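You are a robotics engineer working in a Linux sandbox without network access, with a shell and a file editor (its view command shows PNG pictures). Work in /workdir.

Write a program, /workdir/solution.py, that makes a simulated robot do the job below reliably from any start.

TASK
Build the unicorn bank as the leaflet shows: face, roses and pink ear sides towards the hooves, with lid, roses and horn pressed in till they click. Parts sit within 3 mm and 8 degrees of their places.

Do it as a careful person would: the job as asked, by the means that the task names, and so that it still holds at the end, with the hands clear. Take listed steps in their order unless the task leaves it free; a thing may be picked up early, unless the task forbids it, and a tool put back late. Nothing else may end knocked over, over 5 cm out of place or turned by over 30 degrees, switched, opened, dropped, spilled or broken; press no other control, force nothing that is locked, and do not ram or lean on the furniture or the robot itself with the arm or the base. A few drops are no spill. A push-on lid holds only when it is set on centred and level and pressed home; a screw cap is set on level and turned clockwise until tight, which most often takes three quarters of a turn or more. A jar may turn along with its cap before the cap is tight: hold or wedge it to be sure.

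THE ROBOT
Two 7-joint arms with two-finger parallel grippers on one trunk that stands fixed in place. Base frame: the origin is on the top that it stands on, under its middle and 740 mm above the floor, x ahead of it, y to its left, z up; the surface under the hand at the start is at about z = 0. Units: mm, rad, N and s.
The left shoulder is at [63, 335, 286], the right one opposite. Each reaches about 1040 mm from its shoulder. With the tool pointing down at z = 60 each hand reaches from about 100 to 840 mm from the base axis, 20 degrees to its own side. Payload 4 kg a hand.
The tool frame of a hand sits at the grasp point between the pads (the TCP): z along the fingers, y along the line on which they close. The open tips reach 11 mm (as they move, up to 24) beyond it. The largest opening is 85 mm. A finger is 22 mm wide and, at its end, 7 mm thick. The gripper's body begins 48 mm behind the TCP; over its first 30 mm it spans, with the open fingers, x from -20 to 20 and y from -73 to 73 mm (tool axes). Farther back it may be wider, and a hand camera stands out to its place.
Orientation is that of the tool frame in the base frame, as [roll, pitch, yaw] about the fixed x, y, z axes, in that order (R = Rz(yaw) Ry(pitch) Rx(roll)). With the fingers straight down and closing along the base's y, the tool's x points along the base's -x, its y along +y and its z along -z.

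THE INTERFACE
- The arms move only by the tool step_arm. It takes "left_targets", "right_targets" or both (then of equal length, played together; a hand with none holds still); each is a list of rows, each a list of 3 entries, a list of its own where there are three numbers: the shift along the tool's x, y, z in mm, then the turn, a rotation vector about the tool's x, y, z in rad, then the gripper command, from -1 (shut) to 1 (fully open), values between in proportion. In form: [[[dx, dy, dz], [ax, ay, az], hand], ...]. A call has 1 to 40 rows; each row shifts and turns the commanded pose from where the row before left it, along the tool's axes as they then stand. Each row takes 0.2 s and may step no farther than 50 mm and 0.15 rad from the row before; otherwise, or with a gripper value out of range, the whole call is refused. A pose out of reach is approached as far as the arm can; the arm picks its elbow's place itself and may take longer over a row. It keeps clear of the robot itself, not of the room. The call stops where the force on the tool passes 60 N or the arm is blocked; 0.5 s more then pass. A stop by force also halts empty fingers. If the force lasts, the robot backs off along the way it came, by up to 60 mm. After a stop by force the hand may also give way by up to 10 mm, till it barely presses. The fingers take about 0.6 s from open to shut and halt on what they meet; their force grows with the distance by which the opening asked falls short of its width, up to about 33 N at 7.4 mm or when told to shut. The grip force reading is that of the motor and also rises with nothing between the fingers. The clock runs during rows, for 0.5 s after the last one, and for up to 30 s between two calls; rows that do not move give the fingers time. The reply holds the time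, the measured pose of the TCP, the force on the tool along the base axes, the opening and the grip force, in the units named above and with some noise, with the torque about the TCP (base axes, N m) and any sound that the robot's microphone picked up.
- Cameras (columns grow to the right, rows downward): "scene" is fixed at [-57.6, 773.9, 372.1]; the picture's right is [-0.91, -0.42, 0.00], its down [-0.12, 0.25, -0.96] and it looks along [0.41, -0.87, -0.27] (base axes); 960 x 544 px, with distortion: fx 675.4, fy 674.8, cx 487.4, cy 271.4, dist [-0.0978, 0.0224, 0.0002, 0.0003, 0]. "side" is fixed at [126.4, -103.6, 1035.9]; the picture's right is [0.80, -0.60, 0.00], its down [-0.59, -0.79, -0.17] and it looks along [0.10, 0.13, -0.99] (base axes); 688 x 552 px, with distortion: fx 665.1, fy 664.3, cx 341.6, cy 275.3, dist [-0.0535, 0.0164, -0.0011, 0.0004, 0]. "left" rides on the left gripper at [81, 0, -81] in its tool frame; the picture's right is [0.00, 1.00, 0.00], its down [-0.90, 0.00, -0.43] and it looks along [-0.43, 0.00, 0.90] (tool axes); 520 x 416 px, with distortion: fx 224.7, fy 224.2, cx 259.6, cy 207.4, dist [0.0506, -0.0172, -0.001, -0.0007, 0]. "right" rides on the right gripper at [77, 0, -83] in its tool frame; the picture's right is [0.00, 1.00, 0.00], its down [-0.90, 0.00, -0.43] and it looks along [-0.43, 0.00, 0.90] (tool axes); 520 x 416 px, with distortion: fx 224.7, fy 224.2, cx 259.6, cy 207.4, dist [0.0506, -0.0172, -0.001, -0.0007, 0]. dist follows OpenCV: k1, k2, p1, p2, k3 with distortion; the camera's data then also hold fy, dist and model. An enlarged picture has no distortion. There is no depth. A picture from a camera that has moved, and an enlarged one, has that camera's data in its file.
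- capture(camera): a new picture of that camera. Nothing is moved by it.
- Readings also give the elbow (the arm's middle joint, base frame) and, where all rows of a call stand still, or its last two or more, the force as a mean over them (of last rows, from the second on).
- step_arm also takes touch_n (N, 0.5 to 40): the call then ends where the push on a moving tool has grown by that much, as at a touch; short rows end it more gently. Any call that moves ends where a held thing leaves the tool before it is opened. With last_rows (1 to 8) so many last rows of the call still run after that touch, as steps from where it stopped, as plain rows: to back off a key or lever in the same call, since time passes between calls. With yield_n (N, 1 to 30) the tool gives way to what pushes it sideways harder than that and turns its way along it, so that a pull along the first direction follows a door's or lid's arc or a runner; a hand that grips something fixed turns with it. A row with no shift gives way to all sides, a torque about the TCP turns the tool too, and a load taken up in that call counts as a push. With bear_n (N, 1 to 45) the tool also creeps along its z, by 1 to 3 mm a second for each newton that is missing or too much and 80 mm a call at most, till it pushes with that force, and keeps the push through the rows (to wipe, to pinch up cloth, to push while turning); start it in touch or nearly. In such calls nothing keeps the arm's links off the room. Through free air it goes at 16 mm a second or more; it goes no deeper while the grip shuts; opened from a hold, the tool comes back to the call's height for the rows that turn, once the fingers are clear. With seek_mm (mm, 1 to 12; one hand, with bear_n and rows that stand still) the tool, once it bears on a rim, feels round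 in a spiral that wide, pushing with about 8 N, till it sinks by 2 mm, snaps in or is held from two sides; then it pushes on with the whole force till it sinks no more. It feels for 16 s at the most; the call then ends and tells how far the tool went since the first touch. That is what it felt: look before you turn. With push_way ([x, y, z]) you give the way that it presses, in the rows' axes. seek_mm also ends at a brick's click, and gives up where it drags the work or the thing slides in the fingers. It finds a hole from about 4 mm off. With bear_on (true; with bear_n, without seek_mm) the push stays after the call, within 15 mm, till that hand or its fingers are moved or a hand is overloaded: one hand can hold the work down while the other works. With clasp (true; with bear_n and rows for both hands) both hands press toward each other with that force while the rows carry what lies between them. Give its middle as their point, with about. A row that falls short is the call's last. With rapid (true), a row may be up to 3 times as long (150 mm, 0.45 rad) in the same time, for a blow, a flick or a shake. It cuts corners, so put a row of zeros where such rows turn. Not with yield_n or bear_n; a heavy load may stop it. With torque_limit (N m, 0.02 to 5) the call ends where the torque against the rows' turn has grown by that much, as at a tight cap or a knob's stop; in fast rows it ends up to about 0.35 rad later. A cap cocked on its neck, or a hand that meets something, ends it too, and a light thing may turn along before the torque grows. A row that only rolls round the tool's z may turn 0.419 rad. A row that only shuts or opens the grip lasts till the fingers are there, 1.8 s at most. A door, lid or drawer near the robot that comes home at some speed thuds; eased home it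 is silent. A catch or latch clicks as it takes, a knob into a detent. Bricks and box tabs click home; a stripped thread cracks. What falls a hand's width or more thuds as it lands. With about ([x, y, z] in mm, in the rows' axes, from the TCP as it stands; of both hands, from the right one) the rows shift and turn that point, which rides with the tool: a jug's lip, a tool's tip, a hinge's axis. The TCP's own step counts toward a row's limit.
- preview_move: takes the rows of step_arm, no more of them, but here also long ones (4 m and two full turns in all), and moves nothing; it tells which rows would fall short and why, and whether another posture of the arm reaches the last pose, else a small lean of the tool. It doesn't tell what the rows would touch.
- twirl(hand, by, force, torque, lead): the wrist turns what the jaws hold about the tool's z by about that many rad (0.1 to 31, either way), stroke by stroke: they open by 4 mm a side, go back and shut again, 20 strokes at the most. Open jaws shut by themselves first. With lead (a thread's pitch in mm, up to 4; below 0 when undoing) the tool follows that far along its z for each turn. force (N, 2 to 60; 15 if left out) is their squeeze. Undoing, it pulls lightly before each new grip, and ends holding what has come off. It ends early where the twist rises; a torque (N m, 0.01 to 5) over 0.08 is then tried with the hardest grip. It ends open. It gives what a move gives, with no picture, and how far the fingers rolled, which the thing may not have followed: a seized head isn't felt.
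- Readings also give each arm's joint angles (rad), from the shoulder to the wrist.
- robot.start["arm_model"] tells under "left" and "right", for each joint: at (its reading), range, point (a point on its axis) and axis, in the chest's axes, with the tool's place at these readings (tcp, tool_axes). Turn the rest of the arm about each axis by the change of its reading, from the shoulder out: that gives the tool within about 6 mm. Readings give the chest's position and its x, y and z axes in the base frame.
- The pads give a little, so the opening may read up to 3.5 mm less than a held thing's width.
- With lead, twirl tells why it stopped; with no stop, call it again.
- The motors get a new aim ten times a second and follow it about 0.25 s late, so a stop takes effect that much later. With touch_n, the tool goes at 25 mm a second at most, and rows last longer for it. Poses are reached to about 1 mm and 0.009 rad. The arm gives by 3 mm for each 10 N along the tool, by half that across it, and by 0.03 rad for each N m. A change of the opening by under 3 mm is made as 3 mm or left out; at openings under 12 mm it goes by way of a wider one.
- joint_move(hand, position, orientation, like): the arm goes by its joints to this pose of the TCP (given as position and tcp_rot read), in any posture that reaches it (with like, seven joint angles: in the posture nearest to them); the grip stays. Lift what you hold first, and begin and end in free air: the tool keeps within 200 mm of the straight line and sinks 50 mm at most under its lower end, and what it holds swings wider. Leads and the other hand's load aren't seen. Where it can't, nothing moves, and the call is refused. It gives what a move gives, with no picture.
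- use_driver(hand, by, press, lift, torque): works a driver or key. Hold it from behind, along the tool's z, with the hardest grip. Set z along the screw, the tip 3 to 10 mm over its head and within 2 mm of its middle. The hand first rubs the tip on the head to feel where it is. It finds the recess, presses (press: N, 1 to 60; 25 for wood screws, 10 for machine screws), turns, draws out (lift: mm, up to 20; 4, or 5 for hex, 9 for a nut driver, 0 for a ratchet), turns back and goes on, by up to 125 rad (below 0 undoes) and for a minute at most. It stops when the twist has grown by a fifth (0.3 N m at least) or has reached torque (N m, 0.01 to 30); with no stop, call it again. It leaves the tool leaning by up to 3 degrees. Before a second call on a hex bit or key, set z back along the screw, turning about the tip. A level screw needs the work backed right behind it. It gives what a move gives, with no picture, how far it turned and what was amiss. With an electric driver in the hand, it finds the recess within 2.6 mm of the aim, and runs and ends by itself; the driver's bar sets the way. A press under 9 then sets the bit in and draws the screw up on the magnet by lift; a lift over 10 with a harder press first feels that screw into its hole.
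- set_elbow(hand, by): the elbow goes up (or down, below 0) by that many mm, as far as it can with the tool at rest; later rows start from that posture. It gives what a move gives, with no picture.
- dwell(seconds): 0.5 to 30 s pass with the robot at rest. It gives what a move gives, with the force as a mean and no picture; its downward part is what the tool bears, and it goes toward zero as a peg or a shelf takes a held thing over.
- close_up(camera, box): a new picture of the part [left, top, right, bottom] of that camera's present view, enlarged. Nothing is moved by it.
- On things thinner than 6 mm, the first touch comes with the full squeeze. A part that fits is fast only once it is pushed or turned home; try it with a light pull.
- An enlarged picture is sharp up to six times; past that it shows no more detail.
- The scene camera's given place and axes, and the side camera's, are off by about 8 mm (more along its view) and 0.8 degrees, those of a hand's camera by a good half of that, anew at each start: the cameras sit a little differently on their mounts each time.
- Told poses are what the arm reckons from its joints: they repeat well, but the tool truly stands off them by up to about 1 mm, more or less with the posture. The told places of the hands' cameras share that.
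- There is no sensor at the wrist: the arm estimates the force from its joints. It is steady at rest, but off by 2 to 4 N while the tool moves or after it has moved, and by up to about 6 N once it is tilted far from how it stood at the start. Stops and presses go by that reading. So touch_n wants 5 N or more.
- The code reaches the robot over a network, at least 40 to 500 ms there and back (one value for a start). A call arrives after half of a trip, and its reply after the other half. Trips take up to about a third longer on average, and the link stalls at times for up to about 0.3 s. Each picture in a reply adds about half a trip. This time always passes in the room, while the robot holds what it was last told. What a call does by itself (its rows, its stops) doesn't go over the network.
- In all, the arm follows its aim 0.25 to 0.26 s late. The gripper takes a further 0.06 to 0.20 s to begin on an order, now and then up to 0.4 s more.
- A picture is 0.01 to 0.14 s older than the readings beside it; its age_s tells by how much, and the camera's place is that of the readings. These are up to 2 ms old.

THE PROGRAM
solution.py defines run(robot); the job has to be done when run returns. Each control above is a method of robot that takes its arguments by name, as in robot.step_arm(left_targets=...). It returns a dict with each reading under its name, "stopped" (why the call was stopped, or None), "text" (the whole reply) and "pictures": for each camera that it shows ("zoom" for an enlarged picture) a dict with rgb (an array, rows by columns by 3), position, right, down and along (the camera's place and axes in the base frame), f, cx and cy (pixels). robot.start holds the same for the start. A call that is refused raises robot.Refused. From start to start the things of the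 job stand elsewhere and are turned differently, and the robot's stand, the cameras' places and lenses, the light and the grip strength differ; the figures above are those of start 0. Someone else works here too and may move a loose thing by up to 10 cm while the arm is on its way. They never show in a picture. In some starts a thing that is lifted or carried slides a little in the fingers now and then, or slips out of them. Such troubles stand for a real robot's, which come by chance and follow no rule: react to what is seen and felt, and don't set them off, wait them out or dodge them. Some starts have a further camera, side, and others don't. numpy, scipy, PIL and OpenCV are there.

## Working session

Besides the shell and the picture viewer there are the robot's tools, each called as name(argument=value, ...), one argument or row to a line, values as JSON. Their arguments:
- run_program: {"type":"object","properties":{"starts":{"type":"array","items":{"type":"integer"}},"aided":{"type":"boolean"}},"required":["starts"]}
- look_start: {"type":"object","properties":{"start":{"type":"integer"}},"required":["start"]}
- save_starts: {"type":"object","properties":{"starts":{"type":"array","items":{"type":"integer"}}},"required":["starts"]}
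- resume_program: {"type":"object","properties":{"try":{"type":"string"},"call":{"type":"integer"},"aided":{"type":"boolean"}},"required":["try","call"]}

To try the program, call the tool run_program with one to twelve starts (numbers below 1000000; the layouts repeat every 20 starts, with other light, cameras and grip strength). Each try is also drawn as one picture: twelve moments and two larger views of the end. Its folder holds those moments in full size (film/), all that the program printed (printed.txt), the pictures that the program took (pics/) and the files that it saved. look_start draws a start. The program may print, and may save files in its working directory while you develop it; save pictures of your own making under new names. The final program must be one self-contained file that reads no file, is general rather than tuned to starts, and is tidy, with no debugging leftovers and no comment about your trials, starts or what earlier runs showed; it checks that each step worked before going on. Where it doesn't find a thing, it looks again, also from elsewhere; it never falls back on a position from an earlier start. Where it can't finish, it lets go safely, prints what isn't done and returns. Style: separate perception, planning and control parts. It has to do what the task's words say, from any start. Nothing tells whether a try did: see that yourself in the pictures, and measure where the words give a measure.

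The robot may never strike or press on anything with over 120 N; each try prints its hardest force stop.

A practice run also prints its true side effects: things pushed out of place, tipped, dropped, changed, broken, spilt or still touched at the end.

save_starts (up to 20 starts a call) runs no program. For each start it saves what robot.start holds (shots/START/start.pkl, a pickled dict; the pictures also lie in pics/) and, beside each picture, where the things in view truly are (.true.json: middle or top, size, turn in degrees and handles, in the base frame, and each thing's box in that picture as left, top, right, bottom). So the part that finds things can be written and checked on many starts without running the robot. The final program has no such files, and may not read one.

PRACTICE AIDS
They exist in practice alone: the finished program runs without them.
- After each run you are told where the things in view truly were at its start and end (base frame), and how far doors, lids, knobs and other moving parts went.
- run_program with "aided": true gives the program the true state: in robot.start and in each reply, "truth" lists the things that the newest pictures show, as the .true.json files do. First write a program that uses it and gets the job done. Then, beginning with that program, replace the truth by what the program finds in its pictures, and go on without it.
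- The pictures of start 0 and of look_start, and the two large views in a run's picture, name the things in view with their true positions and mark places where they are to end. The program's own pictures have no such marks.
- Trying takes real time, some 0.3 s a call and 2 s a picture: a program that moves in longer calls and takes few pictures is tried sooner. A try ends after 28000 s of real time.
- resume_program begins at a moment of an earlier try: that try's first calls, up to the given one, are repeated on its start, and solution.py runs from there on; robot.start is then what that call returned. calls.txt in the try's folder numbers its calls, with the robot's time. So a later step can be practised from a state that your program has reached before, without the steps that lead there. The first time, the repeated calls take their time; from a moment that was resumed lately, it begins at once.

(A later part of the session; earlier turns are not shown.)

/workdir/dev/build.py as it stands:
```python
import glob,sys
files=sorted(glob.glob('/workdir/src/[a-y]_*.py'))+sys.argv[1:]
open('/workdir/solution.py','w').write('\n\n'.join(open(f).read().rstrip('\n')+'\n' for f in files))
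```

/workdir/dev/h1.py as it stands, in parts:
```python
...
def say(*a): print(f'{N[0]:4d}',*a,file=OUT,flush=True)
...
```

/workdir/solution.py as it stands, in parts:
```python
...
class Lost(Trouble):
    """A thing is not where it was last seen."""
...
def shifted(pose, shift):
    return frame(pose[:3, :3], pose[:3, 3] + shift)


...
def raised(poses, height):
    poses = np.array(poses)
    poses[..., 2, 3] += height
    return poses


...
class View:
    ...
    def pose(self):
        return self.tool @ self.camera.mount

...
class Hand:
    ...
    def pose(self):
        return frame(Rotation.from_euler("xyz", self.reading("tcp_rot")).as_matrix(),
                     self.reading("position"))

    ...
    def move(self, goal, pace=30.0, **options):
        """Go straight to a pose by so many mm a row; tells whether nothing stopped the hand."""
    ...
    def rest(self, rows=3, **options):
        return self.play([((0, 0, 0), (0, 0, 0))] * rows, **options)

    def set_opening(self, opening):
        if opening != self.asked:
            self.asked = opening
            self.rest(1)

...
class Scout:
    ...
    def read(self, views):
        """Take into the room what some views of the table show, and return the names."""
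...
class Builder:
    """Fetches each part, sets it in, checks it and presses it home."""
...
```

```bash
cd /workdir && cat src/c_finders.py
```

```text
# ======================================================================================
# Perception: the parts' outlines, and finding each part
# ======================================================================================

Blob = namedtuple("Blob", "pixel place area mask")


def blobs(view, mask, height, least, most):
    """The patches of a mask whose area, seen at that height, lies in a range (mm2)."""
    count, labels, stats, centres = cv2.connectedComponentsWithStats(mask.astype(np.uint8))
    found = []
    for index in range(1, count):
        place = view.at_height(centres[index], height)
        ray = view.rays(centres[index])
        area = stats[index, cv2.CC_STAT_AREA] / view.scale(place) ** 2 / norm(ray)
        if least <= area <= most:
            found.append(Blob(centres[index], place, area, labels == index))
    return found


def disc_kernel(diameter):
    size = max(3, int(diameter) | 1)
    return cv2.getStructuringElement(cv2.MORPH_ELLIPSE, (size, size))


def unblocked(view, mask, height):
    """The part of a mask through which the view reaches down to that height."""
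    mask = mask.astype(np.uint8)
    mask[rows, columns] = view.sees(view.at_height(np.c_[columns, rows], height))
    return mask


def colour_mask(view, colour, gap, height):
    """The pixels of a colour that may belong to a thing at that height; gaps (mm) are closed."""
    scale = view.scale(view.at_height(view.size / 2, height))
    return cv2.morphologyEx(unblocked(view, tint(view.rgb, colour) > 1, height), cv2.MORPH_CLOSE,
                            disc_kernel(min(gap * scale, 41)))


# ---- cup -----------------------------------------------------------------------------

HOOF_SOLIDS = [solid_of([(0, HOOF_RADIUS), (HOOF_HEIGHT, HOOF_RADIUS)]) + hoof for hoof in HOOVES]
FOOT_SOLID = solid_of([(0, CUP_FOOT), (FOOT_HEIGHT, CUP_FOOT)], 96)


def foot_outline(view, pose):
    foot = silhouette(view, pose, FOOT_SOLID, "light", 3)
    foot = only(foot, ~np.any([covered(view, pose, foot.points, hoof, 2) for hoof in HOOF_SOLIDS],
                              axis=0))
    return [foot] + [silhouette(view, pose, hoof, "pink", 2) for hoof in HOOF_SOLIDS]


def cup_outline(view, pose):
    rim = solid_of([(CUP_HEIGHT - 2, CUP_OUTER), (CUP_HEIGHT, CUP_OUTER)], 96)
    return foot_outline(view, pose) + [silhouette(view, pose, rim, "any", 3)]


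def sleeved_outline(view, pose):
    """The cup with the sleeve on it: what shows of its foot, and the sleeve's rim."""
    wall = SLEEVE_SOLID + SLEEVE_SEAT * Z
    rim = circle(SLEEVE_OUTER, SLEEVE_SEAT * Z, 120)
    return [only(part, ~covered(view, pose, part.points, wall, 2))
            for part in foot_outline(view, pose)] + [contour(view, pose, rim, "any", 3)]


def hoof_pairs(view):
    """Cup poses that would explain two pink patches as its hooves."""
    patches = blobs(view, colour_mask(view, "pink", 3, 0), HOOF_HEIGHT / 2, 200, 900)
    for a, b in itertools.permutations(patches, 2):
        if abs(norm(b.place - a.place) - norm(HOOVES[1] - HOOVES[0])) < 7:
            along = b.place - a.place
            pose = level_frame((a.place + b.place) * [0.5, 0.5, 0], np.arctan2(along[1], along[0]))
            yield pose @ frame(place=-HOOVES.mean(0))


def find_cup(view, model):
    loose = STANDING if view.camera.calibrated else STANDING + [0, 0, 5, 0.01, 0.01, 0]
    return best_fit(fit_outline(model, guess, [view], (6, 4, 2, 1, 1), loose)
                    for guess in hoof_pairs(view))


# ---- sleeve --------------------------------------------------------------------------

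SLEEVE_SOLID = solid_of([(-SLEEVE_HEIGHT, SLEEVE_OUTER), (0, SLEEVE_OUTER)], 120)
CLEAR_LEAD = 0.6


def rim_outline(view, pose):
    return [contour(view, pose, circle(SLEEVE_OUTER, count=120), "light", 3),
            contour(view, pose, circle(SLEEVE_INNER, count=120), "light", 3, inward=True)]


def sleeve_outline(view, pose):
    wall = silhouette(view, pose, SLEEVE_SOLID, "any", 4)
    return rim_outline(view, pose) + [only(wall, wall.points[:, 2] < -1)]


def find_sleeve(view, cup):
    """Look for the sleeve's bright rim as a ring in the plane where it stands."""
    height, step = SLEEVE_HEIGHT + 6, 1.5
    corners = view.at_height(grid((0, view.size[0]), (0, view.size[1])), height)[:, :2]
    low = np.maximum(corners.min(0), view.eye[:2] - 450)
    high = np.minimum(corners.max(0), view.eye[:2] + 450)
    xs, ys = np.meshgrid(*(np.arange(a, b, step) for a, b in zip(low, high)))
    plane = np.dstack([xs, ys, np.full_like(xs, height)])
    pixels = view.project(plane)
    white = view.sample(pixels, view.rgb.min(2))
    ridge = cv2.morphologyEx(white, cv2.MORPH_TOPHAT, disc_kernel(7 / step)) / (white + 20)
    ridge = np.minimum(ridge, 0.12) * view.holds(pixels)
    span = np.arange(-38, 39) * step
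    radius = np.hypot(*np.meshgrid(span, span)) - (SLEEVE_OUTER + SLEEVE_INNER) / 2
    ring = np.exp(-(radius / 2.5) ** 2) - 0.3 * np.exp(-(radius / 8) ** 2)
    votes = cv2.filter2D(ridge.astype(np.float32), -1, ring, borderType=cv2.BORDER_CONSTANT)
    if cup is not None:
        votes[norm(plane[..., :2] - cup[:2, 3]) < 60] = 0
    fits = []
    for _ in range(3):
        place = plane.reshape(-1, 3)[votes.argmax()]
        votes[norm(plane - place) < 15] = 0
        freedom = np.array([10, 10, 3, 0.05, 0.05, 1e-3])
        fits.append(fit_outline(rim_outline, frame(place=place), [view],
                                (6, 5, 4, 3, 2, 1, 1), freedom))
    return best_fit(fits)


def find_face(views, pose, within=np.pi):
    """Turn the sleeve's pose, by so much at most, till -y runs between the pink cheeks.

    Returns it with the lead that it has over other turns, or with None if no cheek shows.
    """
    angles = np.arange(360) * DEG
    around = np.c_[np.sin(angles), -np.cos(angles), np.zeros(360)]
    wall = around * SLEEVE_OUTER - Z * (CHEEK_DEPTH + np.linspace(-2.5, 2.5, 5))[:, None, None]
    wall, outward = apply(pose, wall), around @ pose[:3, :3].T
    pink, weight = np.zeros(360), np.zeros(360)
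    for view in views:
        facing = np.sum(unit(view.eye - wall[2]) * outward, 1)
        facing = facing * (facing > 0.1) * view.sees(wall[2])
        pink += facing * (tint(view.sample(view.project(wall)), "pink") > 0.8).mean(0)
        weight += facing
    evidence = np.where(weight > 0, 2 * pink / np.maximum(weight, 1e-9) - 1, 0)
    cheek = np.exp(-(wrap(angles[:, None] - angles) / (7 * DEG)) ** 2)
    cheek = cheek @ evidence / cheek[0].sum()
    offset = int(round(CHEEK_ANGLE / DEG))
    pair = np.array([np.roll(cheek, offset), np.roll(cheek, -offset)])
    scores = (pair + 2 * np.maximum(pair, 0)).sum(0) - 9 * (np.abs(wrap(angles)) > within)
    best = scores.argmax()
    lead = scores[best] - scores[np.abs(wrap(angles - angles[best])) > 6 * DEG].max()
    return pose @ level_frame((0, 0, 0), angles[best]), lead if pair[:, best].max() > 0.2 else None


# ---- lid -----------------------------------------------------------------------------

MANE_BOX = MANE_FOOT + MANE_SIZE * [(-0.5, -0.5, 0), (0.5, 0.5, 1)] + [[-1], [1]]


def part_box(name):
    """A box round a part that stands in the lid, in the lid's frame."""
    half, height = ((13, 3), 42) if name in EAR_SLOTS else \
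        ((11, 11), 18 if name in ROSE_HOLES else 60)
    return SEATS[name] + [(-half[0], -half[1], -1), (*half, height)]


def lid_model(filled=()):
    """The outline of the lid when the named parts already stand in it."""
    loops = [circle(HOLE_RADIUS, SEATS[name], 24) for name in (*ROSE_HOLES, *HORN_HOLE)]
    loops += [rectangle(SEATS[name], *SLOT_SIZE) for name in EAR_SLOTS]
    loops.append(rectangle(COIN_SLOT, *COIN_SLOT_SIZE))
    boxes = {"mane": MANE_BOX, **{name: part_box(name) for name in filled}}

    def outline(view, pose):
        parts = [contour(view, pose, loop, "dark") for loop in loops]
        parts.append(contour(view, pose, circle(LID_RADIUS, count=96), "light", 3))
        for name in sorted(set(filled) & set(ROSE_HOLES)):
            disc = silhouette(view, pose, DISC_SOLID + SEATS[name], name)
            petals = covered(view, pose, disc.points, PETAL_SOLID + SEATS[name], 1.0)
            parts.append(only(disc, ~petals))
        return [only(part, ~hidden(view.eye, apply(pose, part.points), pose,
                                   [box for name, box in boxes.items() if name != part.kind]))
                for part in parts]
    return outline


def find_lid(view, plane):
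    """Look for the pattern of the lid's holes, on about the x-y plane of the given pose."""
    white = view.rgb.min(2)
    scale = view.scale(view.on_plane(view.size / 2, plane[:3, 3], plane[:3, 2]))
    face = cv2.morphologyEx(view.grey, cv2.MORPH_CLOSE, disc_kernel(9 * scale))
    plain = cv2.morphologyEx(white, cv2.MORPH_CLOSE, disc_kernel(9 * scale)) > 0.75 * face
    count, _, stats, centres = cv2.connectedComponentsWithStats(
        ((view.grey < 0.68 * face) & plain).astype(np.uint8))
    areas = stats[1:, cv2.CC_STAT_AREA] / scale ** 2
    pixels = centres[1:][(areas > 7) & (areas < 90)][:150]
    if len(pixels) < 5:
        return best_fit([])
    spots = apply(inverse(plane), view.on_plane(pixels, plane[:3, 3], plane[:3, 2])) @ [1, 1j, 0]
    seats = np.array(list(SEATS.values()))
    pattern, guesses = seats @ [1, 1j, 0], []
    for i, j in itertools.combinations(range(len(pattern)), 2):
        ratio = (spots[None] - spots[:, None]) / (pattern[j] - pattern[i])
        a, b = np.nonzero(np.abs(np.abs(ratio) - 1) < 0.14)
        expected = spots[a, None] + ratio[a, b, None] * (pattern - pattern[i])
        gaps = np.abs(expected[..., None] - spots)
        costs = np.minimum(gaps.min(2), 3.5).sum(1)
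        guesses += [(costs[k], ratio[a[k], b[k]], expected[k], gaps[k])
                    for k in costs.argsort()[:2]]
    fits, tried = [], []
    for _, ratio, expected, gaps in sorted(guesses, key=lambda guess: guess[0]):
        matched = gaps.min(1) < 3.5
        if matched.sum() < 5 or any(np.abs(expected - old).max() < 8 for old in tried):
            continue
        tried.append(expected)
        origin = expected[0] - ratio * pattern[0]
        guess = plane @ level_frame((origin.real, origin.imag, 0), np.angle(ratio))
        seen = pixels[gaps.argmin(1)[matched]]
        change = least_squares(lambda x: np.r_[
            (view.project(apply(nudged(guess, x), seats[matched])) - seen).ravel(), x[3:5] * 4],
            np.zeros(6), x_scale=FREE).x
        fits.append(fit_outline(lid_model(), nudged(guess, change), [view], (2, 1.5, 1, 0.6)))
        if len(fits) == 4 or fits[-1].support > 0.7:
            break
    return best_fit(fits)


def calibrate(camera, sightings, height):
    """Correct a camera's mount so that (view, lid's pose in it) pairs agree.

    The lid's height may be known.  Returns its pose, or None where the pairs do not agree.
    """
    scatter = np.array([0.3, 0.3, 0.35, 0.002, 0.002, 0.001])

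    def misfit(x):
        correction, lid = nudged(np.eye(4), x[:6]), nudged(sightings[0][1], x[6:])
        errors = [difference(lid, view.pose @ correction @ inverse(view.pose) @ seen) / scatter
                  for view, seen in sightings]
        return np.concatenate(errors + [x[:6] / [4, 4, 5, 0.008, 0.008, 0.008],
                                        [(lid[2, 3] - height) / 0.4 if height else 0]])

    solution = least_squares(misfit, np.zeros(12), x_scale=np.r_[FREE, FREE]).x
    if np.abs(misfit(solution)).max() > 4:
        return None
    camera.mount, camera.calibrated = camera.mount @ nudged(np.eye(4), solution[:6]), True
    return nudged(sightings[0][1], solution[6:])


# ---- roses and horn ------------------------------------------------------------------

def peg_outlines(view, pose, colour, body, rims, cover):
    """The outline of a coloured, turned body on a wooden peg; cover hides a part of it."""
    eye, peg_solid = apply(inverse(pose), view.eye), solid_of(PEG, 24)
    peg = silhouette(view, pose, peg_solid, "wood", 0.7)
    peg = only(peg, peg.points[:, 2] < -0.7)
    outer = silhouette(view, pose, body, colour, 0.7)
    if eye[2] < 0:
        outer = only(outer, ~covered(view, pose, outer.points, peg_solid, 0.7))
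    else:
        peg = only(peg, ~covered(view, pose, peg.points, body, 0.7))
    if cover is not None:
        outer = only(outer, ~covered(view, pose, outer.points, cover, 1.0))
        peg = peg if eye[2] < 0 else only(peg, ~covered(view, pose, peg.points, cover, 1.0))
    outlines, rise = [outer, peg], unit(eye)[2]
    for (height, radius), (least, most) in rims:
        if least < rise < most:
            rim = contour(view, pose, circle(radius, Z * height, 48), "any", 1.2)
            outlines.append(only(rim, rim.points[:, :2] @ unit(eye[:2]) > 0.35 * radius))
    return outlines


DISC_SOLID, PETAL_SOLID, HORN_SOLID = (solid_of(profile, 48)
                                       for profile in (ROSE_DISC, ROSE_PETALS, HORN_BODY))


def peg_model(name):
    if name == "horn":
        return lambda view, pose: peg_outlines(view, pose, "yellow", HORN_SOLID,
                                               [(HORN_BODY[0], (-0.95, -0.1))], None)
    rims = [(ROSE_DISC[0], (-0.95, -0.1)), (ROSE_DISC[1], (-0.3, 0.45))]
    return lambda view, pose: peg_outlines(view, pose, name, DISC_SOLID, rims, PETAL_SOLID)


def overlap(view, pose, solids, mask):
    """How well a mask agrees with the picture of some convex solids (1 at best)."""
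    drawn = np.zeros(mask.shape, np.uint8)
    for solid in solids:
        hull = cv2.convexHull(view.project(apply(pose, solid)).astype(np.float32))
        cv2.fillConvexPoly(drawn, np.rint(hull).astype(np.int32), 1)
    return (mask & (drawn > 0)).sum() / max((mask | (drawn > 0)).sum(), 1)


def long_axis(view, blob):
    """The blob's length, and its direction from its broad end to its narrow one."""
    points = view.at_height(np.argwhere(blob.mask)[:, ::-1], blob.place[2])
    points -= points.mean(0)
    way = np.linalg.eigh(points.T @ points)[1][:, -1]
    along = points @ way
    return np.ptp(along), way * np.sign(np.mean(along ** 3))


def peg_colour(name):
    return ("yellow", 6) if name in ("yellow", "horn") else (name, 1.5)


def peg_blobs(view, name, floor):
    """The patches that have the colour and size of that rose or of the horn, on some floor."""
    mask = colour_mask(view, *peg_colour(name), floor + 4)
    found = blobs(view, mask, floor + 14, *((350, 1600) if name == "horn" else (150, 620)))
    return [blob for blob in found if (long_axis(view, blob)[0] > 38) == (name == "horn")]


def horn_on_lid(view, lid):
    """The patch of a horn that has fallen on the lid, where it may lie across the yellow rose."""
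    rose = placed(lid @ frame(place=SEATS["yellow"]), SHAPES["rose"])
    mask = colour_mask(view.past(map(boxes_of, rose), 1), *peg_colour("horn"), LID_SEAT + 4)
    pieces = [blob.mask for blob in blobs(view, mask, LID_SEAT + 20, 25, 1600)
< truncated lines 316-344 >
...lour_share(view, name, pose):
    """How much of a rose or the horn at that pose shows in its colour."""
    points = apply(pose, solid_of([(3, 6), (8, 6), (13, 4)] if name != "horn" else
                                  [(16, 6), (26, 4), (36, 2), (46, 1)], 12))
    colours = view.sample(view.project(points)[None])[0][view.sees(points)]
    return np.sum(tint(colours, peg_colour(name)[0]) > 0.8) / max(len(colours), 12)


# ---- ears ----------------------------------------------------------------------------

EAR_SOLID = np.vstack([mirrored(EAR_OUTLINE, side * EAR_THICKNESS / 2) for side in (-1, 1)])
TAB_SOLID = grid(np.array([-0.5, 0.5]) * EAR_TAB[0], np.array([-0.5, 0.5]) * EAR_THICKNESS,
                 (-EAR_TAB[1], 0))


EAR_FACE = [(EAR_TAB[0] / 2, -EAR_TAB[1]), (EAR_TAB[0] / 2, 0), *EAR_OUTLINE]


def ear_model(lowest):
    """The outline of an ear that is hidden below that height of its own.

    Of a whole one only the near face counts, since its edges may be as dark as the table.
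    """
    def outline(view, pose):
        facing = unit(apply(inverse(pose), view.eye))[1]
        if lowest < 0 and abs(facing) > 0.3:
            face = mirrored(EAR_FACE, np.sign(facing) * EAR_THICKNESS / 2)
            parts = [contour(view, pose, face, "any")]
        else:
            parts = [silhouette(view, pose, solid, "any") for solid in (EAR_SOLID, TAB_SOLID)]
            parts = [only(part, ~covered(view, pose, part.points, other, 0.7))
                     for part, other in zip(parts, (TAB_SOLID, EAR_SOLID))]
        if facing < -0.15:
            parts.append(contour(view, pose, mirrored(EAR_PINK, -EAR_THICKNESS / 2), "pink"))
        return [only(part, part.points[:, 2] > lowest) for part in parts]
    return outline


def ear_front(pose):
    """The direction from which an ear is best seen: its pink side, unless that faces down."""
    return unit(pose[:3, 1] * (1 if pose[2, 1] > 0.3 else -1) + Z)


def pink_agrees(view, pose):
    """Whether an ear at that pose is pink just if its pink side faces the camera."""
    facing = unit(apply(inverse(pose), view.eye))[1]
    points = apply(pose, grid((-5, 0, 5), (-EAR_THICKNESS / 2,), (8, 12, 16, 20)))
    pink = np.mean(tint(view.sample(view.project(points)[None]), "pink") > 0.8)
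    return pink < 0.15 if facing > 0 else pink > 0.5 or facing > -0.2


def find_standing_ear(view, guess, freedom=FREE):
    """Look for an ear near a guess at which its pink side shows."""
    middle = apply(guess, (0, -EAR_THICKNESS / 2, 16.5))
    mask = colour_mask(view, "pink", 1, middle[2])
    rays = [view.rays(blob.pixel) for blob in blobs(view, mask, middle[2], 60, 600)]
    normal = guess[:3, 1]
    shifts = [view.eye + ray * ((middle - view.eye) @ normal) / (ray @ normal) - middle
              for ray in rays]
    fits = [fit_outline(ear_model(1), shifted(guess, shift), [view], (2.5, 1.5, 1, 0.6), freedom,
                        guess) for shift in shifts + [np.zeros(3)] if norm(shift) < 12]
    return best_fit(fit for fit in fits if pink_agrees(view, fit.pose))


def ear_blobs(view):
    """The patches of white, with or without pink in them, that may be an ear; likeliest first."""
    scale = view.scale(view.at_height(view.size / 2, 0))
    pink = colour_mask(view, "pink", 1, 12)
    white = np.where(tint(view.rgb, "wood") > 1.2, 0.8, 1).astype(np.float32) * view.rgb.min(2)
    ground = cv2.morphologyEx(white, cv2.MORPH_OPEN, np.ones((int(36 * scale) | 1,) * 2))
    ground = np.maximum(ground, cv2.medianBlur(white.clip(0, 255).astype(np.uint8),
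                                               min(int(70 * scale) | 1, 255)))
    found = []
    for contrast in (1.5, 1.3, 1.15):
        mask = unblocked(view, (white > contrast * ground) | (pink > 0), 12)
        mask = cv2.morphologyEx(mask, cv2.MORPH_CLOSE, disc_kernel(2.5 * scale))
        for blob in blobs(view, mask, 12, 110, 1300):
            place = blob.place
            if (22 < long_axis(view, blob)[0] < 62 and 60 < place[0] < 620 and abs(place[1]) < 600
                    and all(norm(place - other.place) > 4 for other in found)):
                found.append(blob)
    return found


def ear_likeness(view, pose):
    """How much of the outline of an ear at that pose has white within it and darker without."""
    parts = [part for part in ear_model(-np.inf)(view, pose) if part.kind != "pink"]
    points = apply(pose, np.vstack([part.points for part in parts]))
    across = 1.3 * view.scale(pose[:3, 3]) * np.vstack([part.normals for part in parts])
    within, without = view.sample(view.project(points) + [-across, across])
    return np.mean(view.sees(points) & (tint(within, "wood") < 1.3)
                   & (within.min(1) > 1.12 * without.min(1)))


def best_ear(views, guesses, rate):
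    """Fit an ear from many guesses, and the better ones more finely.

    Each fit counts for rate(fit), and for much less where it is pink on the wrong side.
    """
    fits = [Fit(guess, 0.0) for guess in guesses]
    for reaches, kept in (((4, 3, 2), 6), ((2.5, 1.8, 1.2, 0.8, 0.6), 1)):
        fits = [fit_outline(ear_model(-np.inf), fit.pose, views, reaches,
                            np.array([5, 5, 5, 0.15, 0.15, 0.15])) for fit in fits]
        fits = [Fit(fit.pose, rate(fit) * 0.4 ** sum(not pink_agrees(view, fit.pose)
                                                     for view in views)) for fit in fits]
        fits = sorted(fits, key=lambda fit: -fit.support)[:kept]
    return best_fit(fits)


def find_fallen_ear(view):
    """Look from above for an ear that lies on a face, stands on an edge or its tab, or leans."""
    guesses = []
    for blob in ear_blobs(view)[:4]:
        way = long_axis(view, blob)[1]
        for pitch, roll in grid((-90, 90, 0), range(0, 360, 45)) * DEG:
            middle = level_frame(view.at_height(blob.pixel, 12 if pitch else 26),
                                 np.arctan2(way[1], way[0]))
            guesses.append(middle @ frame(turn(Y * pitch)) @ level_frame(-14 * Z, roll))
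    return best_ear([view], guesses,
                    lambda fit: np.sqrt(fit.support) * ear_likeness(view, fit.pose))


def laid_flat(view, pose, floor):
    """The pose at which an ear would look about the same if it lay flat on a floor."""
    middle = view.at_height(view.project(middle_of("ear", pose)), floor + EAR_THICKNESS / 2)
    rotation = turn(swing(pose[:3, 1], Z * np.sign(pose[2, 1]))) @ pose[:3, :3]
    return frame(rotation, middle) @ frame(place=-14 * Z)


def ear_ratings(view, poses):
    """For many poses of an ear: how much the picture changes across its outline, and is pink."""
    face = contour(view, poses[0], mirrored(EAR_FACE, 0), "any", 3).points
    pixels, within = (view.project(carried(poses, as_spheres(points))[..., :3])
                      for points in (face, mirrored(EAR_PINK, 0) * [0.7, 1, 1]))
    along = unit(np.roll(pixels, -1, 1) - np.roll(pixels, 1, 1))
    across = 2.5 * view.scale(poses[0, :3, 3]) * along[..., ::-1] * [1, -1]
    steps = norm(view.sample(pixels + across) - view.sample(pixels - across))
    return np.tanh(steps / 40).mean(1) + 0.5 * (tint(view.sample(within), "pink") > 0.8).mean(1)


def refit_fallen_ear(views, guess):
    """Settle what a first view leaves open, given a second one.

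    That is how far off the ear is and how it leans or, if it was seen edge on, which way round
    it stands.
    """
    middle, foot = guess @ frame(place=14 * Z), frame(place=-14 * Z)
    way = unit(views[0].eye - middle[:3, 3])
    if abs(way @ guess[:3, 1]) > 0.4:
        guesses = [laid_flat(views[0], guess, floor) for floor in (0, BOARD_TOP, RACK_TOP - 2)]
        guesses += [shifted(middle, way * depth) @ frame(turn(X * lean * DEG)) @ foot
                    for lean, depth in grid((0, -12, 12), (0, -3, 3, -7, 7))]
    else:
        shifts = grid(range(-9, 36, 3), range(-9, 10, 3)) @ [way, np.cross(way, guess[:3, 1])]
        middles = np.array([shifted(middle, shift) for shift in shifts])
        poses = np.array([middles @ frame(turn(Y * spin)) @ foot
                          for spin in np.arange(0, 360, 12) * DEG])
        ratings = np.array([ear_ratings(views[1], some) for some in poses])
        guesses = [poses[spin, ratings[spin].argmax()] @ level_frame((0, 0, 0), flip)
                   for spin in ratings.max(1).argsort()[-12:] for flip in (0, np.pi)]
    return best_ear(views, guesses,
                    lambda fit: fit.support * (apply(fit.pose, EAR_SOLID)[:, 2].min() > -4))


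# ---- parts in the fingers, and in their places -----------------------------------------

def model_of(name, whole):
    """A part's outline; an ear's tab is left out unless it is to be whole."""
    if name in EAR_SLOTS:
        return ear_model(-np.inf if whole else 1)
    return sleeve_outline if name == "sleeve" else lid_model() if name == "lid" else peg_model(name)


def fit_held(view, name, guess, opening):
    """Fit a part that may have slid in the fingers, and that they may press out of shape.

    A small part does not show how far off it is, since its width gives way, and an ear, which
    faces the camera, does not show how it leans.
    """
    model, closing = model_of(name, True), view.tool[:3, 1]
    squeeze = {"lid": opening / MANE_SIZE[0], "rose": 0.96, "horn": 0.98,
               "ear": 0.9}.get(kind_of(name))
    outward = np.cross(guess[:3, 2], closing) if is_turned(name) else guess[:3, 3] - view.eye
    across = unit(np.cross(closing, outward))
    pads = frame(np.column_stack([across, closing, np.cross(across, closing)]),
                 apply(view.tool, 15 * Z))
    if name in SEATS:
        pads[:3, 3] = apply(guess, apply(inverse(guess), pads[:3, 3]) * Z * is_turned(name))
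    lean = 0.03 if name in EAR_SLOTS else 1
    freedom = FREE * [1, 1, 0.004 if name in SEATS else 1, lean, lean, 1]
    fit = Fit(guess, 0.0)
    for slide, tilt in grid((0, -3, 3, -6, 6), (0, -0.2 * lean, 0.2 * lean)):
        if fit.support < 0.75:
            start = shifted(pads @ frame(turn(Y * tilt)) @ inverse(pads) @ guess, slide * across)
            fit = best_fit([fit, fit_outline(model, start, [view], (3, 2, 1.5, 1, 0.6, 0.6),
                                             freedom, pads, squeeze)])
    pose = spun_like(fit.pose, guess) if is_turned(name) or name == "sleeve" else fit.pose
    if name == "sleeve":
        faced, lead = find_face([view], pose, 25 * DEG)
        if lead and lead > CLEAR_LEAD:
            pose = faced
    return Fit(pose, fit.support)


def seen_in_seat(view, name, seat):
    """The pose at which a part shows in its seat, or None if it doesn't sit there."""
    if is_turned(name):
        least = 0.62 if name == "horn" else 0.7         # the horn has white stripes
        return seat if colour_share(view, name, seat) > least else None
    if name == "sleeve":
        fit = fit_outline(rim_outline, seat, [view], (3, 2, 1, 0.6), LEVEL)
    elif name == "lid":
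        fit = find_lid(view, seat)
    else:
        fit = find_standing_ear(view, seat, IN_SLOT)
    error = difference(seat, fit.pose)
    sits = fit.support > 0.4 and norm(error[:3]) < 2.8 and norm(error[3:]) < 7 * DEG
    return fit.pose if sits else None


# ---- boards and leaflet --------------------------------------------------------------

MAP_STEP = 3.0
MAP = np.dstack([*np.meshgrid(np.arange(-150, 850, MAP_STEP), np.arange(-600, 750, MAP_STEP),
                              indexing="ij"), np.zeros((334, 450))])


def map_of(view, height):
    """A view's colours on a map of the table at that height, and where it has any."""
    points = MAP + Z * height
    return view.sample(view.project(points)), view.sees(points)


def best_box(evidence, size, yaws):
    """The level pose of the box that holds the most evidence on the map, and its mean."""
    best = (-np.inf, None)
    for yaw in yaws:
        warp = cv2.getRotationMatrix2D(np.array(evidence.shape[::-1]) / 2, -yaw / DEG, 1)
        turned = cv2.warpAffine(evidence.astype(np.float32), warp, evidence.shape[::-1])
        means = cv2.blur(turned, tuple(int(side / MAP_STEP) | 1 for side in size[::-1]),
                         borderType=cv2.BORDER_CONSTANT)
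        _, mean, _, spot = cv2.minMaxLoc(means)
        column, row = cv2.invertAffineTransform(warp) @ [*spot, 1]
        if mean > best[0]:
            best = mean, level_frame(MAP[0, 0] + MAP_STEP * np.array([row, column, 0]), yaw)
    return best[::-1]


def board_outline(view, pose):
    solid = np.vstack([rectangle(Z * height, BOARD_SIZE, BOARD_SIZE) for height in (0, BOARD_TOP)])
    return [silhouette(view, pose, solid, "wood", 5)]


def hole_contrast(views, board):
    """How dark the places are where this board would have its rack holes."""
    contrasts = []
    for view in views:
        near = apply(board, RACK_HOLES[:, None] + grid(range(-8, 9, 2), range(-8, 9, 2), (0,)))
        grey = view.sample(view.project(near), view.grey)
        seen = view.sees(near).all(1) & (np.median(tint(view.sample(view.project(near)), "wood"),
                                                   axis=1) > 1)
        contrasts.append(seen * (1 - grey.min(1) / np.median(grey, axis=1)))
    return np.median(np.max(contrasts, axis=0))


def find_boards(views):
    """The poses of the plain board and of the one with the racks, by name."""
    wood, bare = np.zeros((2, *MAP.shape[:2]), bool)
    for view in views:
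        colours, seen = map_of(view, BOARD_TOP)
        wood |= seen & (tint(colours, "wood") > 1.2)
        bare |= seen & (np.ptp(colours, axis=2) < 0.2 * colours.max(2))
    evidence, boards = np.where(wood, 1.0, -0.4 * bare), []
    for _ in range(2):
        guess, mean = best_box(evidence, (BOARD_SIZE, BOARD_SIZE), np.arange(-45, 45, 3) * DEG)
        if mean > 0.25:
            boards.append(fit_outline(board_outline, guess, views, (12, 8, 5, 3), STANDING).pose)
            evidence[np.abs(apply(inverse(guess), MAP)).max(2) < BOARD_SIZE / 2 + 10] = -1
    turned = [(board @ level_frame((0, 0, 0), quarter * np.pi / 2), index)
              for index, board in enumerate(boards) for quarter in range(4)]
    contrasts = [hole_contrast(views, board) for board, _ in turned]
    if max(contrasts, default=0) < 0.2:
        return {}
    rack, index = turned[np.argmax(contrasts)]
    return {"rack": rack, **{"board": board for board in boards[:index] + boards[index + 1:]}}


def find_leaflet(views):
    """The pose of the leaflet's lower edge: a long step from the table to white, or None."""
    edge = np.zeros(MAP.shape[:2], bool)
    for view in views:
        colours, seen = map_of(view, 0)
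        near, far = np.roll(colours, 2, 0), np.roll(colours, -1, 0)
        edge |= (np.roll(seen, 2, 0) & np.roll(seen, -1, 0) & (far.min(2) > 1.15 * near.max(2))
                 & (near.min(2) > 30) & (MAP[..., 0] < 660))
    pose, mean = best_box(edge, (6, LEAFLET_WIDTH), np.arange(-30, 30.5) * DEG)
    return pose @ level_frame((0, 0, 0), -np.pi / 2) if mean > 0.4 else None
```

```bash
cd /workdir && cat > dev/x19.py <<'EOF'
DROPS=[3];RNG=[None]
_ins=Builder.insert
def insert(self,hand,tool,depth):
    if hand.held=='horn' and DROPS[0]:
        DROPS[0]-=1
        RNG[0]=RNG[0] or np.random.default_rng(int(abs(tool[0,3])*1000))
        r=RNG[0]
        hand.move(shifted(raised(tool,depth+r.uniform(20,40)),np.array([*r.uniform(-6,6,2),0])),10,touch_n=8)
        say('DROP',hand.held,(hand.pose@hand.grip)[:3,3].round())
        o=hand.asked;hand.set_opening(hand.opening+8);hand.rest(3);hand.set_opening(o)
        raise Lost('it has left the fingers')
    return _ins(self,hand,tool,depth)
Builder.insert=insert
EOF
cp -r src dev/src_v050; python3 dev/build.py dev/h1.py dev/x19.py && python3 -c "import ast;ast.parse(open('solution.py').read())"
```

```text
(no output)
```

run_program(
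  starts=[125,128,121,126],
  aided=true,
)

```text
start 125: the program ran to its end; ended at 2557 s after 964 calls; force stops 0; side effects: none; picture: runs/051_start125/film.png
truly, at the start (base frame, mm): bank cup middle [263.0, -57.0, 45.0], turned -83.0 degrees; face sleeve middle [284.0, 222.0, 52.0], turned -93.0 degrees; foam ear middle [302.0, -203.0, 35.0], turned -95.0 degrees; foam ear middle [297.0, -257.0, 35.0], turned -95.0 degrees; maned bank lid middle [124.0, 122.0, 26.0], turned -134.0 degrees; peg rose middle [397.0, -288.0, 10.0], turned -173.0 degrees; peg rose middle [363.0, -107.0, 10.0], turned 162.0 degrees; peg rose middle [373.0, -223.0, 11.0], turned -92.0 degrees; peg horn middle [131.0, -96.0, 8.0], turned 78.0 degrees; leaflet middle [512.0, -29.0, 133.0], turned -89.0 degrees; bank second parts board middle [257.0, -254.0, 11.0], turned -95.0 degrees; bank first parts board middle [238.0, 182.0, 5.0], turned -93.0 degrees
truly, at the end (base frame, mm): bank cup middle [264.0, -59.0, 45.0], turned -83.0 degrees; face sleeve middle [272.0, -58.0, 47.0], turned -82.0 degrees; foam ear middle [277.0, -29.0, 108.0], turned -83.0 degrees; foam ear middle [284.0, -86.0, 108.0], turned -82.0 degrees; maned bank lid middle [272.0, -58.0, 99.0], turned -83.0 degrees; peg rose middle [247.0, -36.0, 96.0], turned 134.0 degrees; peg rose middle [238.0, -62.0, 96.0], turned 42.0 degrees; peg rose middle [253.0, -86.0, 96.0], turned -142.0 degrees; peg horn middle [273.0, -62.0, 122.0], turned 142.0 degrees; bank second parts board middle [257.0, -254.0, 11.0], turned -95.0 degrees
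Not done: horn.

start 128: the program ran to its end; ended at 4418 s after 1570 calls; force stops 0; side effects: none; picture: runs/051_start128/film.png
truly, at the start (base frame, mm): bank cup middle [311.0, 158.0, 45.0], turned -112.0 degrees; face sleeve middle [326.0, 525.0, 48.0], turned 157.0 degrees; foam ear middle [365.0, 0.0, 35.0], turned -90.0 degrees; foam ear middle [365.0, -55.0, 35.0], turned -90.0 degrees; maned bank lid middle [236.0, 337.0, 28.0], turned -118.0 degrees; peg rose middle [451.0, -38.0, 10.0], turned 65.0 degrees; peg rose middle [195.0, 53.0, 10.0], turned -178.0 degrees; peg rose middle [455.0, 52.0, 10.0], turned -121.0 degrees; peg horn middle [500.0, -63.0, 8.0], turned -94.0 degrees; bank first parts board middle [313.0, 392.0, 5.0], turned -65.0 degrees; bank second parts board middle [325.0, -55.0, 11.0], turned -90.0 degrees; leaflet middle [608.0, 177.0, 133.0], turned -90.0 degrees
truly, at the end (base frame, mm): bank cup middle [321.0, 177.0, 45.0], turned -108.0 degrees; face sleeve middle [329.0, 174.0, 47.0], turned -109.0 degrees; foam ear middle [347.0, 199.0, 108.0], turned -109.0 degrees; foam ear middle [172.0, 281.0, 2.0], turned 179.0 degrees; maned bank lid middle [329.0, 175.0, 99.0], turned -109.0 degrees; peg rose middle [316.0, 206.0, 96.0], turned 126.0 degrees; peg rose middle [297.0, 186.0, 96.0], turned 133.0 degrees; peg rose middle [299.0, 158.0, 96.0], turned -71.0 degrees; peg horn middle [321.0, 173.0, 122.0], turned 176.0 degrees; bank first parts board middle [313.0, 392.0, 5.0], turned -65.0 degrees
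Not done: right ear, horn.

start 121: the program ran to its end; ended at 2480 s after 939 calls; force stops 0; side effects: none; picture: runs/051_start121/film.png
truly, at the start (base frame, mm): bank cup middle [320.0, -22.0, 45.0], turned -87.0 degrees; face sleeve middle [432.0, 310.0, 47.0], turned 62.0 degrees; foam ear middle [365.0, -200.0, 35.0], turned -90.0 degrees; foam ear middle [365.0, -255.0, 35.0], turned -90.0 degrees; maned bank lid middle [216.0, 209.0, 27.0], turned 157.0 degrees; peg rose middle [181.0, -289.0, 10.0], turned -20.0 degrees; peg rose middle [247.0, -298.0, 19.0], turned 14.0 degrees; peg rose middle [270.0, -136.0, 10.0], turned 6.0 degrees; peg horn middle [217.0, -248.0, 14.0], turned 178.0 degrees; leaflet middle [580.0, -84.0, 133.0], turned -100.0 degrees; bank second parts board middle [325.0, -255.0, 11.0], turned -90.0 degrees; bank first parts board middle [326.0, 194.0, 5.0], turned -86.0 degrees
truly, at the end (base frame, mm): bank cup middle [321.0, -22.0, 45.0], turned -87.0 degrees; face sleeve middle [329.0, -21.0, 47.0], turned -86.0 degrees; foam ear middle [337.0, 8.0, 108.0], turned -86.0 degrees; foam ear middle [341.0, -49.0, 108.0], turned -86.0 degrees; maned bank lid middle [330.0, -21.0, 99.0], turned -86.0 degrees; peg rose middle [305.0, 3.0, 96.0], turned -32.0 degrees; peg rose middle [296.0, -24.0, 96.0], turned -149.0 degrees; peg rose middle [309.0, -48.0, 96.0], turned 57.0 degrees; peg horn middle [318.0, -16.0, 128.0], turned 164.0 degrees; bank second parts board middle [325.0, -255.0, 11.0], turned -90.0 degrees
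Not done: horn.

start 126: the program ran to its end; ended at 2421 s after 751 calls; force stops 0; side effects: none; picture: runs/051_start126/film.png
truly, at the start (base frame, mm): bank cup middle [248.0, 20.0, 45.0], turned -93.0 degrees; face sleeve middle [350.0, 333.0, 48.0], turned 177.0 degrees; foam ear middle [275.0, -122.0, 35.0], turned -87.0 degrees; foam ear middle [278.0, -177.0, 35.0], turned -87.0 degrees; maned bank lid middle [206.0, 251.0, 28.0], turned 6.0 degrees; peg rose middle [220.0, 131.0, 19.0], turned -7.0 degrees; peg rose middle [144.0, -67.0, 10.0], turned 7.0 degrees; peg rose middle [142.0, -116.0, 19.0], turned -177.0 degrees; peg horn middle [404.0, -93.0, 8.0], turned -116.0 degrees; bank first parts board middle [287.0, 206.0, 5.0], turned -95.0 degrees; leaflet middle [542.0, -25.0, 133.0], turned -88.0 degrees; bank second parts board middle [238.0, -179.0, 11.0], turned -87.0 degrees
truly, at the end (base frame, mm): bank cup middle [254.0, 33.0, 45.0], turned -93.0 degrees; face sleeve middle [263.0, 33.0, 47.0], turned -92.0 degrees; foam ear middle [273.0, 61.0, 108.0], turned -92.0 degrees; foam ear middle [270.0, 3.0, 108.0], turned -93.0 degrees; maned bank lid middle [262.0, 32.0, 99.0], turned -93.0 degrees; peg rose middle [241.0, 59.0, 96.0], turned -38.0 degrees; peg rose middle [228.0, 34.0, 96.0], turned -118.0 degrees; peg rose middle [238.0, 8.0, 96.0], turned -105.0 degrees; peg horn middle [260.0, 7.0, 101.0], turned -151.0 degrees
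Not done: horn.
```

```bash
cd /workdir; for s in 125 121; do echo == $s; awk '/DROP/{f=1} f' runs/051_start$s/trace.txt | grep -v -E '^ *[0-9]+ +(fit (lid|cup)|read|leave|#)' | cut -c1-170 | head -90; done
```

```text
== 125
 426 DROP horn [266. -60. 143.]
 429 !! horn: it has left the fingers
 431 survey ['horn'] [1672s]
 449  fit horn [262.  -59.6  89.4] yaw -2.0 tilt 31.0 [0.46 0.23 0.86] 0.5 [ 1.8 -1.  14.9]
 449 advance left horn [1721s]
 454  fit horn [264.8 -60.2  93.9] yaw 1.8 tilt 28.5 [0.44 0.2  0.88] 0.35 [-0.3  0.5  9.8]
 457  fit horn [266.  -59.1 103.3] yaw -1.1 tilt 26.1 [0.4  0.18 0.9 ] 0.49 [-0.8 -0.1 -0. ]
 457   building_grasps (74, 5.7, 30) 15.9s
 457 pick left horn [1757s]
 460  grasp [ 0.13  0.24 23.27] point [ 0.32  0.56 -0.77] cam [-0.38 -0.67 -0.64] tilt 24
 461  confirm [ 0.13 -0.34  0.  ]
 469 set_in left horn [1794s]
 470  held horn [-0.87 -0.19  1.9 ] [-0.2 -2.4  0.2] op 15.8 sh 0.98 0.74
 476  held horn [ 0.34  0.02 -0.25] [-0.   1.1 -0. ] op 15.8 sh 1.02 0.77
 477 DROP horn [270. -58. 144.]
 480 !! horn: it has left the fingers
 482 survey ['horn'] [1817s]
 500  fit horn [0. 0. 0.] yaw 0.0 tilt 0.0 [0. 0. 1.] 0.0 [273.  -62.   97.8]
 521 !! horn: not found on the table: horn
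 521 advance right horn [1956s]
 522 !! horn: the horn has not been seen
 522 survey ['horn'] [1962s]
 536  fit horn [0. 0. 0.] yaw 0.0 tilt 0.0 [0. 0. 1.] 0.0 [273.  -62.   97.8]
 557 !! horn: not found on the table: horn
 557 advance right horn [2107s]
 558 !! horn: the horn has not been seen
 558 survey ['horn'] [2113s]
 572  fit horn [0. 0. 0.] yaw 0.0 tilt 0.0 [0. 0. 1.] 0.0 [273.  -62.   97.8]
 593 !! horn: not found on the table: horn
 593 advance right horn [2232s]
 594 !! horn: the horn has not been seen
 594 survey ['horn'] [2237s]
 608  fit horn [0. 0. 0.] yaw 0.0 tilt 0.0 [0. 0. 1.] 0.0 [273.  -62.   97.8]
 629 !! horn: not found on the table: horn
 629 advance right horn [2369s]
 630 !! horn: the horn has not been seen
 630 survey ['horn'] [2374s]
 644  fit horn [0. 0. 0.] yaw 0.0 tilt 0.0 [0. 0. 1.] 0.0 [273.  -62.   97.8]
 665 !! horn: not found on the table: horn
 665 advance right horn [2525s]
 666 !! horn: the horn has not been seen
 666 survey ['horn'] [2533s]
 680  fit horn [0. 0. 0.] yaw 0.0 tilt 0.0 [0. 0. 1.] 0.0 [273.  -62.   97.8]
 701 !! horn: not found on the table: horn
 701 check right ['pink', 'blue', 'yellow', 'left ear', 'right ear'] [2691s]
 704  seated pink 1.0
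 704  seated blue 1.0
 704  seated yellow 1.0
 704  seated left ear (array([ 0.03, -0.28,  0.1 ]), array([-0.2 , -0.21,  0.01]))
 704  seated right ear (array([ 0.04, -0.35,  0.23]), array([-0.31, -0.13, -0.08]))
 704 advance left horn [2705s]
 705 !! horn: the horn has not been seen
 705 survey ['horn'] [2708s]
 720  fit horn [0. 0. 0.] yaw 0.0 tilt 0.0 [0. 0. 1.] 0.0 [273.  -62.   97.8]
 741 !! horn: not found on the table: horn
 741 advance left horn [2837s]
 741 !! horn: the horn has not been seen
 741 survey ['horn'] [2837s]
 756  fit horn [0. 0. 0.] yaw 0.0 tilt 0.0 [0. 0. 1.] 0.0 [273.  -62.   97.8]
 777 !! horn: not found on the table: horn
 777 advance left horn [2991s]
 777 !! horn: the horn has not been seen
 777 survey ['horn'] [2991s]
 792  fit horn [0. 0. 0.] yaw 0.0 tilt 0.0 [0. 0. 1.] 0.0 [273.  -62.   97.8]
 813 !! horn: not found on the table: horn
 813 advance left horn [3104s]
 813 !! horn: the horn has not been seen
 813 survey ['horn'] [3104s]
 828  fit horn [0. 0. 0.] yaw 0.0 tilt 0.0 [0. 0. 1.] 0.0 [273.  -62.   97.8]
 849 !! horn: not found on the table: horn
 849 advance left horn [3211s]
 849 !! horn: the horn has not been seen
 849 survey ['horn'] [3211s]
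 864  fit horn [0. 0. 0.] yaw 0.0 tilt 0.0 [0. 0. 1.] 0.0 [273.  -62.   97.8]
 885 !! horn: not found on the table: horn
 885 advance left horn [3343s]
 885 !! horn: the horn has not been seen
 885 survey ['horn'] [3343s]
 900  fit horn [0. 0. 0.] yaw 0.0 tilt 0.0 [0. 0. 1.] 0.0 [273.  -62.   97.8]
 921 !! horn: not found on the table: horn
 921 advance left horn [3484s]
 921 !! horn: the horn has not been seen
 921 survey ['horn'] [3484s]
 936  fit horn [0. 0. 0.] yaw 0.0 tilt 0.0 [0. 0. 1.] 0.0 [273.  -62.   97.8]
 957 !! horn: not found on the table: horn
 957 check right ['pink', 'blue', 'yellow', 'left ear', 'right ear'] [3624s]
 960  seated pink 1.0
 960  seated blue 1.0
 960  seated yellow 1.0
 960  seated left ear (array([ 0.03, -0.28,  0.02]), array([-0.17, -0.21,  0.03]))
== 121
 407 DROP horn [320. -16. 133.]
 410 !! horn: it has left the fingers
 412 survey ['horn'] [1559s]
 425  fit horn [0. 0. 0.] yaw 0.0 tilt 0.0 [0. 0. 1.] 0.0 [318.  -16.  103.8]
 449 !! horn: not found on the table: horn
 449 advance left horn [1698s]
 449 !! horn: the horn has not been seen
 449 survey ['horn'] [1698s]
 464  fit horn [309.7 -49.8  82.5] yaw 0.5 tilt 4.3 [-0.03  0.07  1.  ] 0.5 [ 9.2 32.2 21.4]
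 464 advance right horn [1756s]
 469  fit horn [308.3 -49.   98.7] yaw 1.0 tilt 51.2 [0.33 0.71 0.63] 0.18 [ 1.8 15.9 14.1]
 469 !! horn: the horn is not where it was seen
 469 survey ['horn'] [1772s]
 482  fit horn [0. 0. 0.] yaw 0.0 tilt 0.0 [0. 0. 1.] 0.0 [318.  -16.  103.8]
 506 !! horn: not found on the table: horn
 506 advance left horn [1920s]
 506 !! horn: the horn has not been seen
 506 survey ['horn'] [1920s]
 521  fit horn [310.8 -49.2  85.8] yaw -1.9 tilt 4.5 [-0.04  0.07  1.  ] 0.47 [ 8.2 31.6 18.1]
 521 advance right horn [1978s]
 526  fit horn [308.4 -48.9  98.6] yaw -0.1 tilt 50.6 [0.31 0.71 0.63] 0.21 [ 2.  15.8 14. ]
 526 !! horn: the horn is not where it was seen
 526 survey ['horn'] [1996s]
 539  fit horn [311.3 -49.2  85.9] yaw 1.2 tilt 5.1 [-0.05  0.07  1.  ] 0.42 [ 7.9 31.4 17.9]
 539 advance right horn [2038s]
 544  fit horn [308.4 -48.4  99.5] yaw 1.4 tilt 49.0 [0.29 0.7  0.66] 0.21 [ 2.6 15.5 12.6]
 544 !! horn: the horn is not where it was seen
 544 survey ['horn'] [2055s]
 557  fit horn [310.9 -49.2  87.3] yaw 0.9 tilt 4.9 [-0.04  0.08  1.  ] 0.43 [ 8.1 31.4 16.5]
 557 advance right horn [2096s]
 562  fit horn [308.3 -48.6  99.5] yaw 2.5 tilt 48.7 [0.28 0.7  0.66] 0.22 [ 2.9 15.7 12.5]
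 562 !! horn: the horn is not where it was seen
 562 survey ['horn'] [2113s]
 575  fit horn [309.8 -50.1  81.2] yaw 0.5 tilt 3.9 [-0.03  0.06  1.  ] 0.53 [ 9.  32.7 22.6]
 575 advance right horn [2150s]
 580  fit horn [307.1 -46.5 106.5] yaw 3.7 tilt 61.1 [0.29 0.83 0.48] 0.16 [ 3.9 10.5  9.8]
 580 !! horn: the horn is not where it was seen
 580 survey ['horn'] [2164s]
 593  fit horn [0. 0. 0.] yaw 0.0 tilt 0.0 [0. 0. 1.] 0.0 [318.  -16.  103.8]
 617 !! horn: not found on the table: horn
 617 advance left horn [2291s]
 617 !! horn: the horn has not been seen
 617 survey ['horn'] [2291s]
 632  fit horn [0. 0. 0.] yaw 0.0 tilt 0.0 [0. 0. 1.] 0.0 [318.  -16.  103.8]
 656 !! horn: not found on the table: horn
 656 advance left horn [2461s]
 656 !! horn: the horn has not been seen
 656 check left ['pink', 'blue', 'yellow', 'left ear', 'right ear'] [2461s]
 660  seated pink 1.0
 660  seated blue 1.0
 660  seated yellow 1.0
 660  seated left ear (array([ 0.03, -0.37,  0.52]), array([0.03, 0.07, 0.07]))
 660  seated right ear (array([-0.01,  0.18,  0.4 ]), array([-0.03,  0.04,  0.06]))
 660 advance left horn [2487s]
 660 !! horn: the horn has not been seen
 660 survey ['horn'] [2487s]
 675  fit horn [0. 0. 0.] yaw 0.0 tilt 0.0 [0. 0. 1.] 0.0 [318.  -16.  103.8]
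 699 !! horn: not found on the table: horn
 699 advance left horn [2650s]
 699 !! horn: the horn has not been seen
 699 survey ['horn'] [2650s]
 714  fit horn [0. 0. 0.] yaw 0.0 tilt 0.0 [0. 0. 1.] 0.0 [318.  -16.  103.8]
 738 !! horn: not found on the table: horn
 738 advance left horn [2806s]
 738 !! horn: the horn has not been seen
 738 survey ['horn'] [2806s]
 753  fit horn [0. 0. 0.] yaw 0.0 tilt 0.0 [0. 0. 1.] 0.0 [318.  -16.  103.8]
 777 !! horn: not found on the table: horn
 777 advance left horn [2977s]
 777 !! horn: the horn has not been seen
 777 survey ['horn'] [2977s]
 792  fit horn [0. 0. 0.] yaw 0.0 tilt 0.0 [0. 0. 1.] 0.0 [318.  -16.  103.8]
 816 !! horn: not found on the table: horn
 816 advance left horn [3105s]
 816 !! horn: the horn has not been seen
 816 survey ['horn'] [3105s]
 831  fit horn [0. 0. 0.] yaw 0.0 tilt 0.0 [0. 0. 1.] 0.0 [318.  -16.  103.8]
 855 !! horn: not found on the table: horn
 855 advance left horn [3231s]
 855 !! horn: the horn has not been seen
 855 survey ['horn'] [3231s]
 870  fit horn [0. 0. 0.] yaw 0.0 tilt 0.0 [0. 0. 1.] 0.0 [318.  -16.  103.8]
 894 !! horn: not found on the table: horn
 894 advance left horn [3380s]
 894 !! horn: the horn has not been seen
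 894 survey ['horn'] [3380s]
 909  fit horn [0. 0. 0.] yaw 0.0 tilt 0.0 [0. 0. 1.] 0.0 [318.  -16.  103.8]
 933 !! horn: not found on the table: horn
 933 check left ['pink', 'blue', 'yellow', 'left ear', 'right ear'] [3527s]
 936  seated pink 1.0
```

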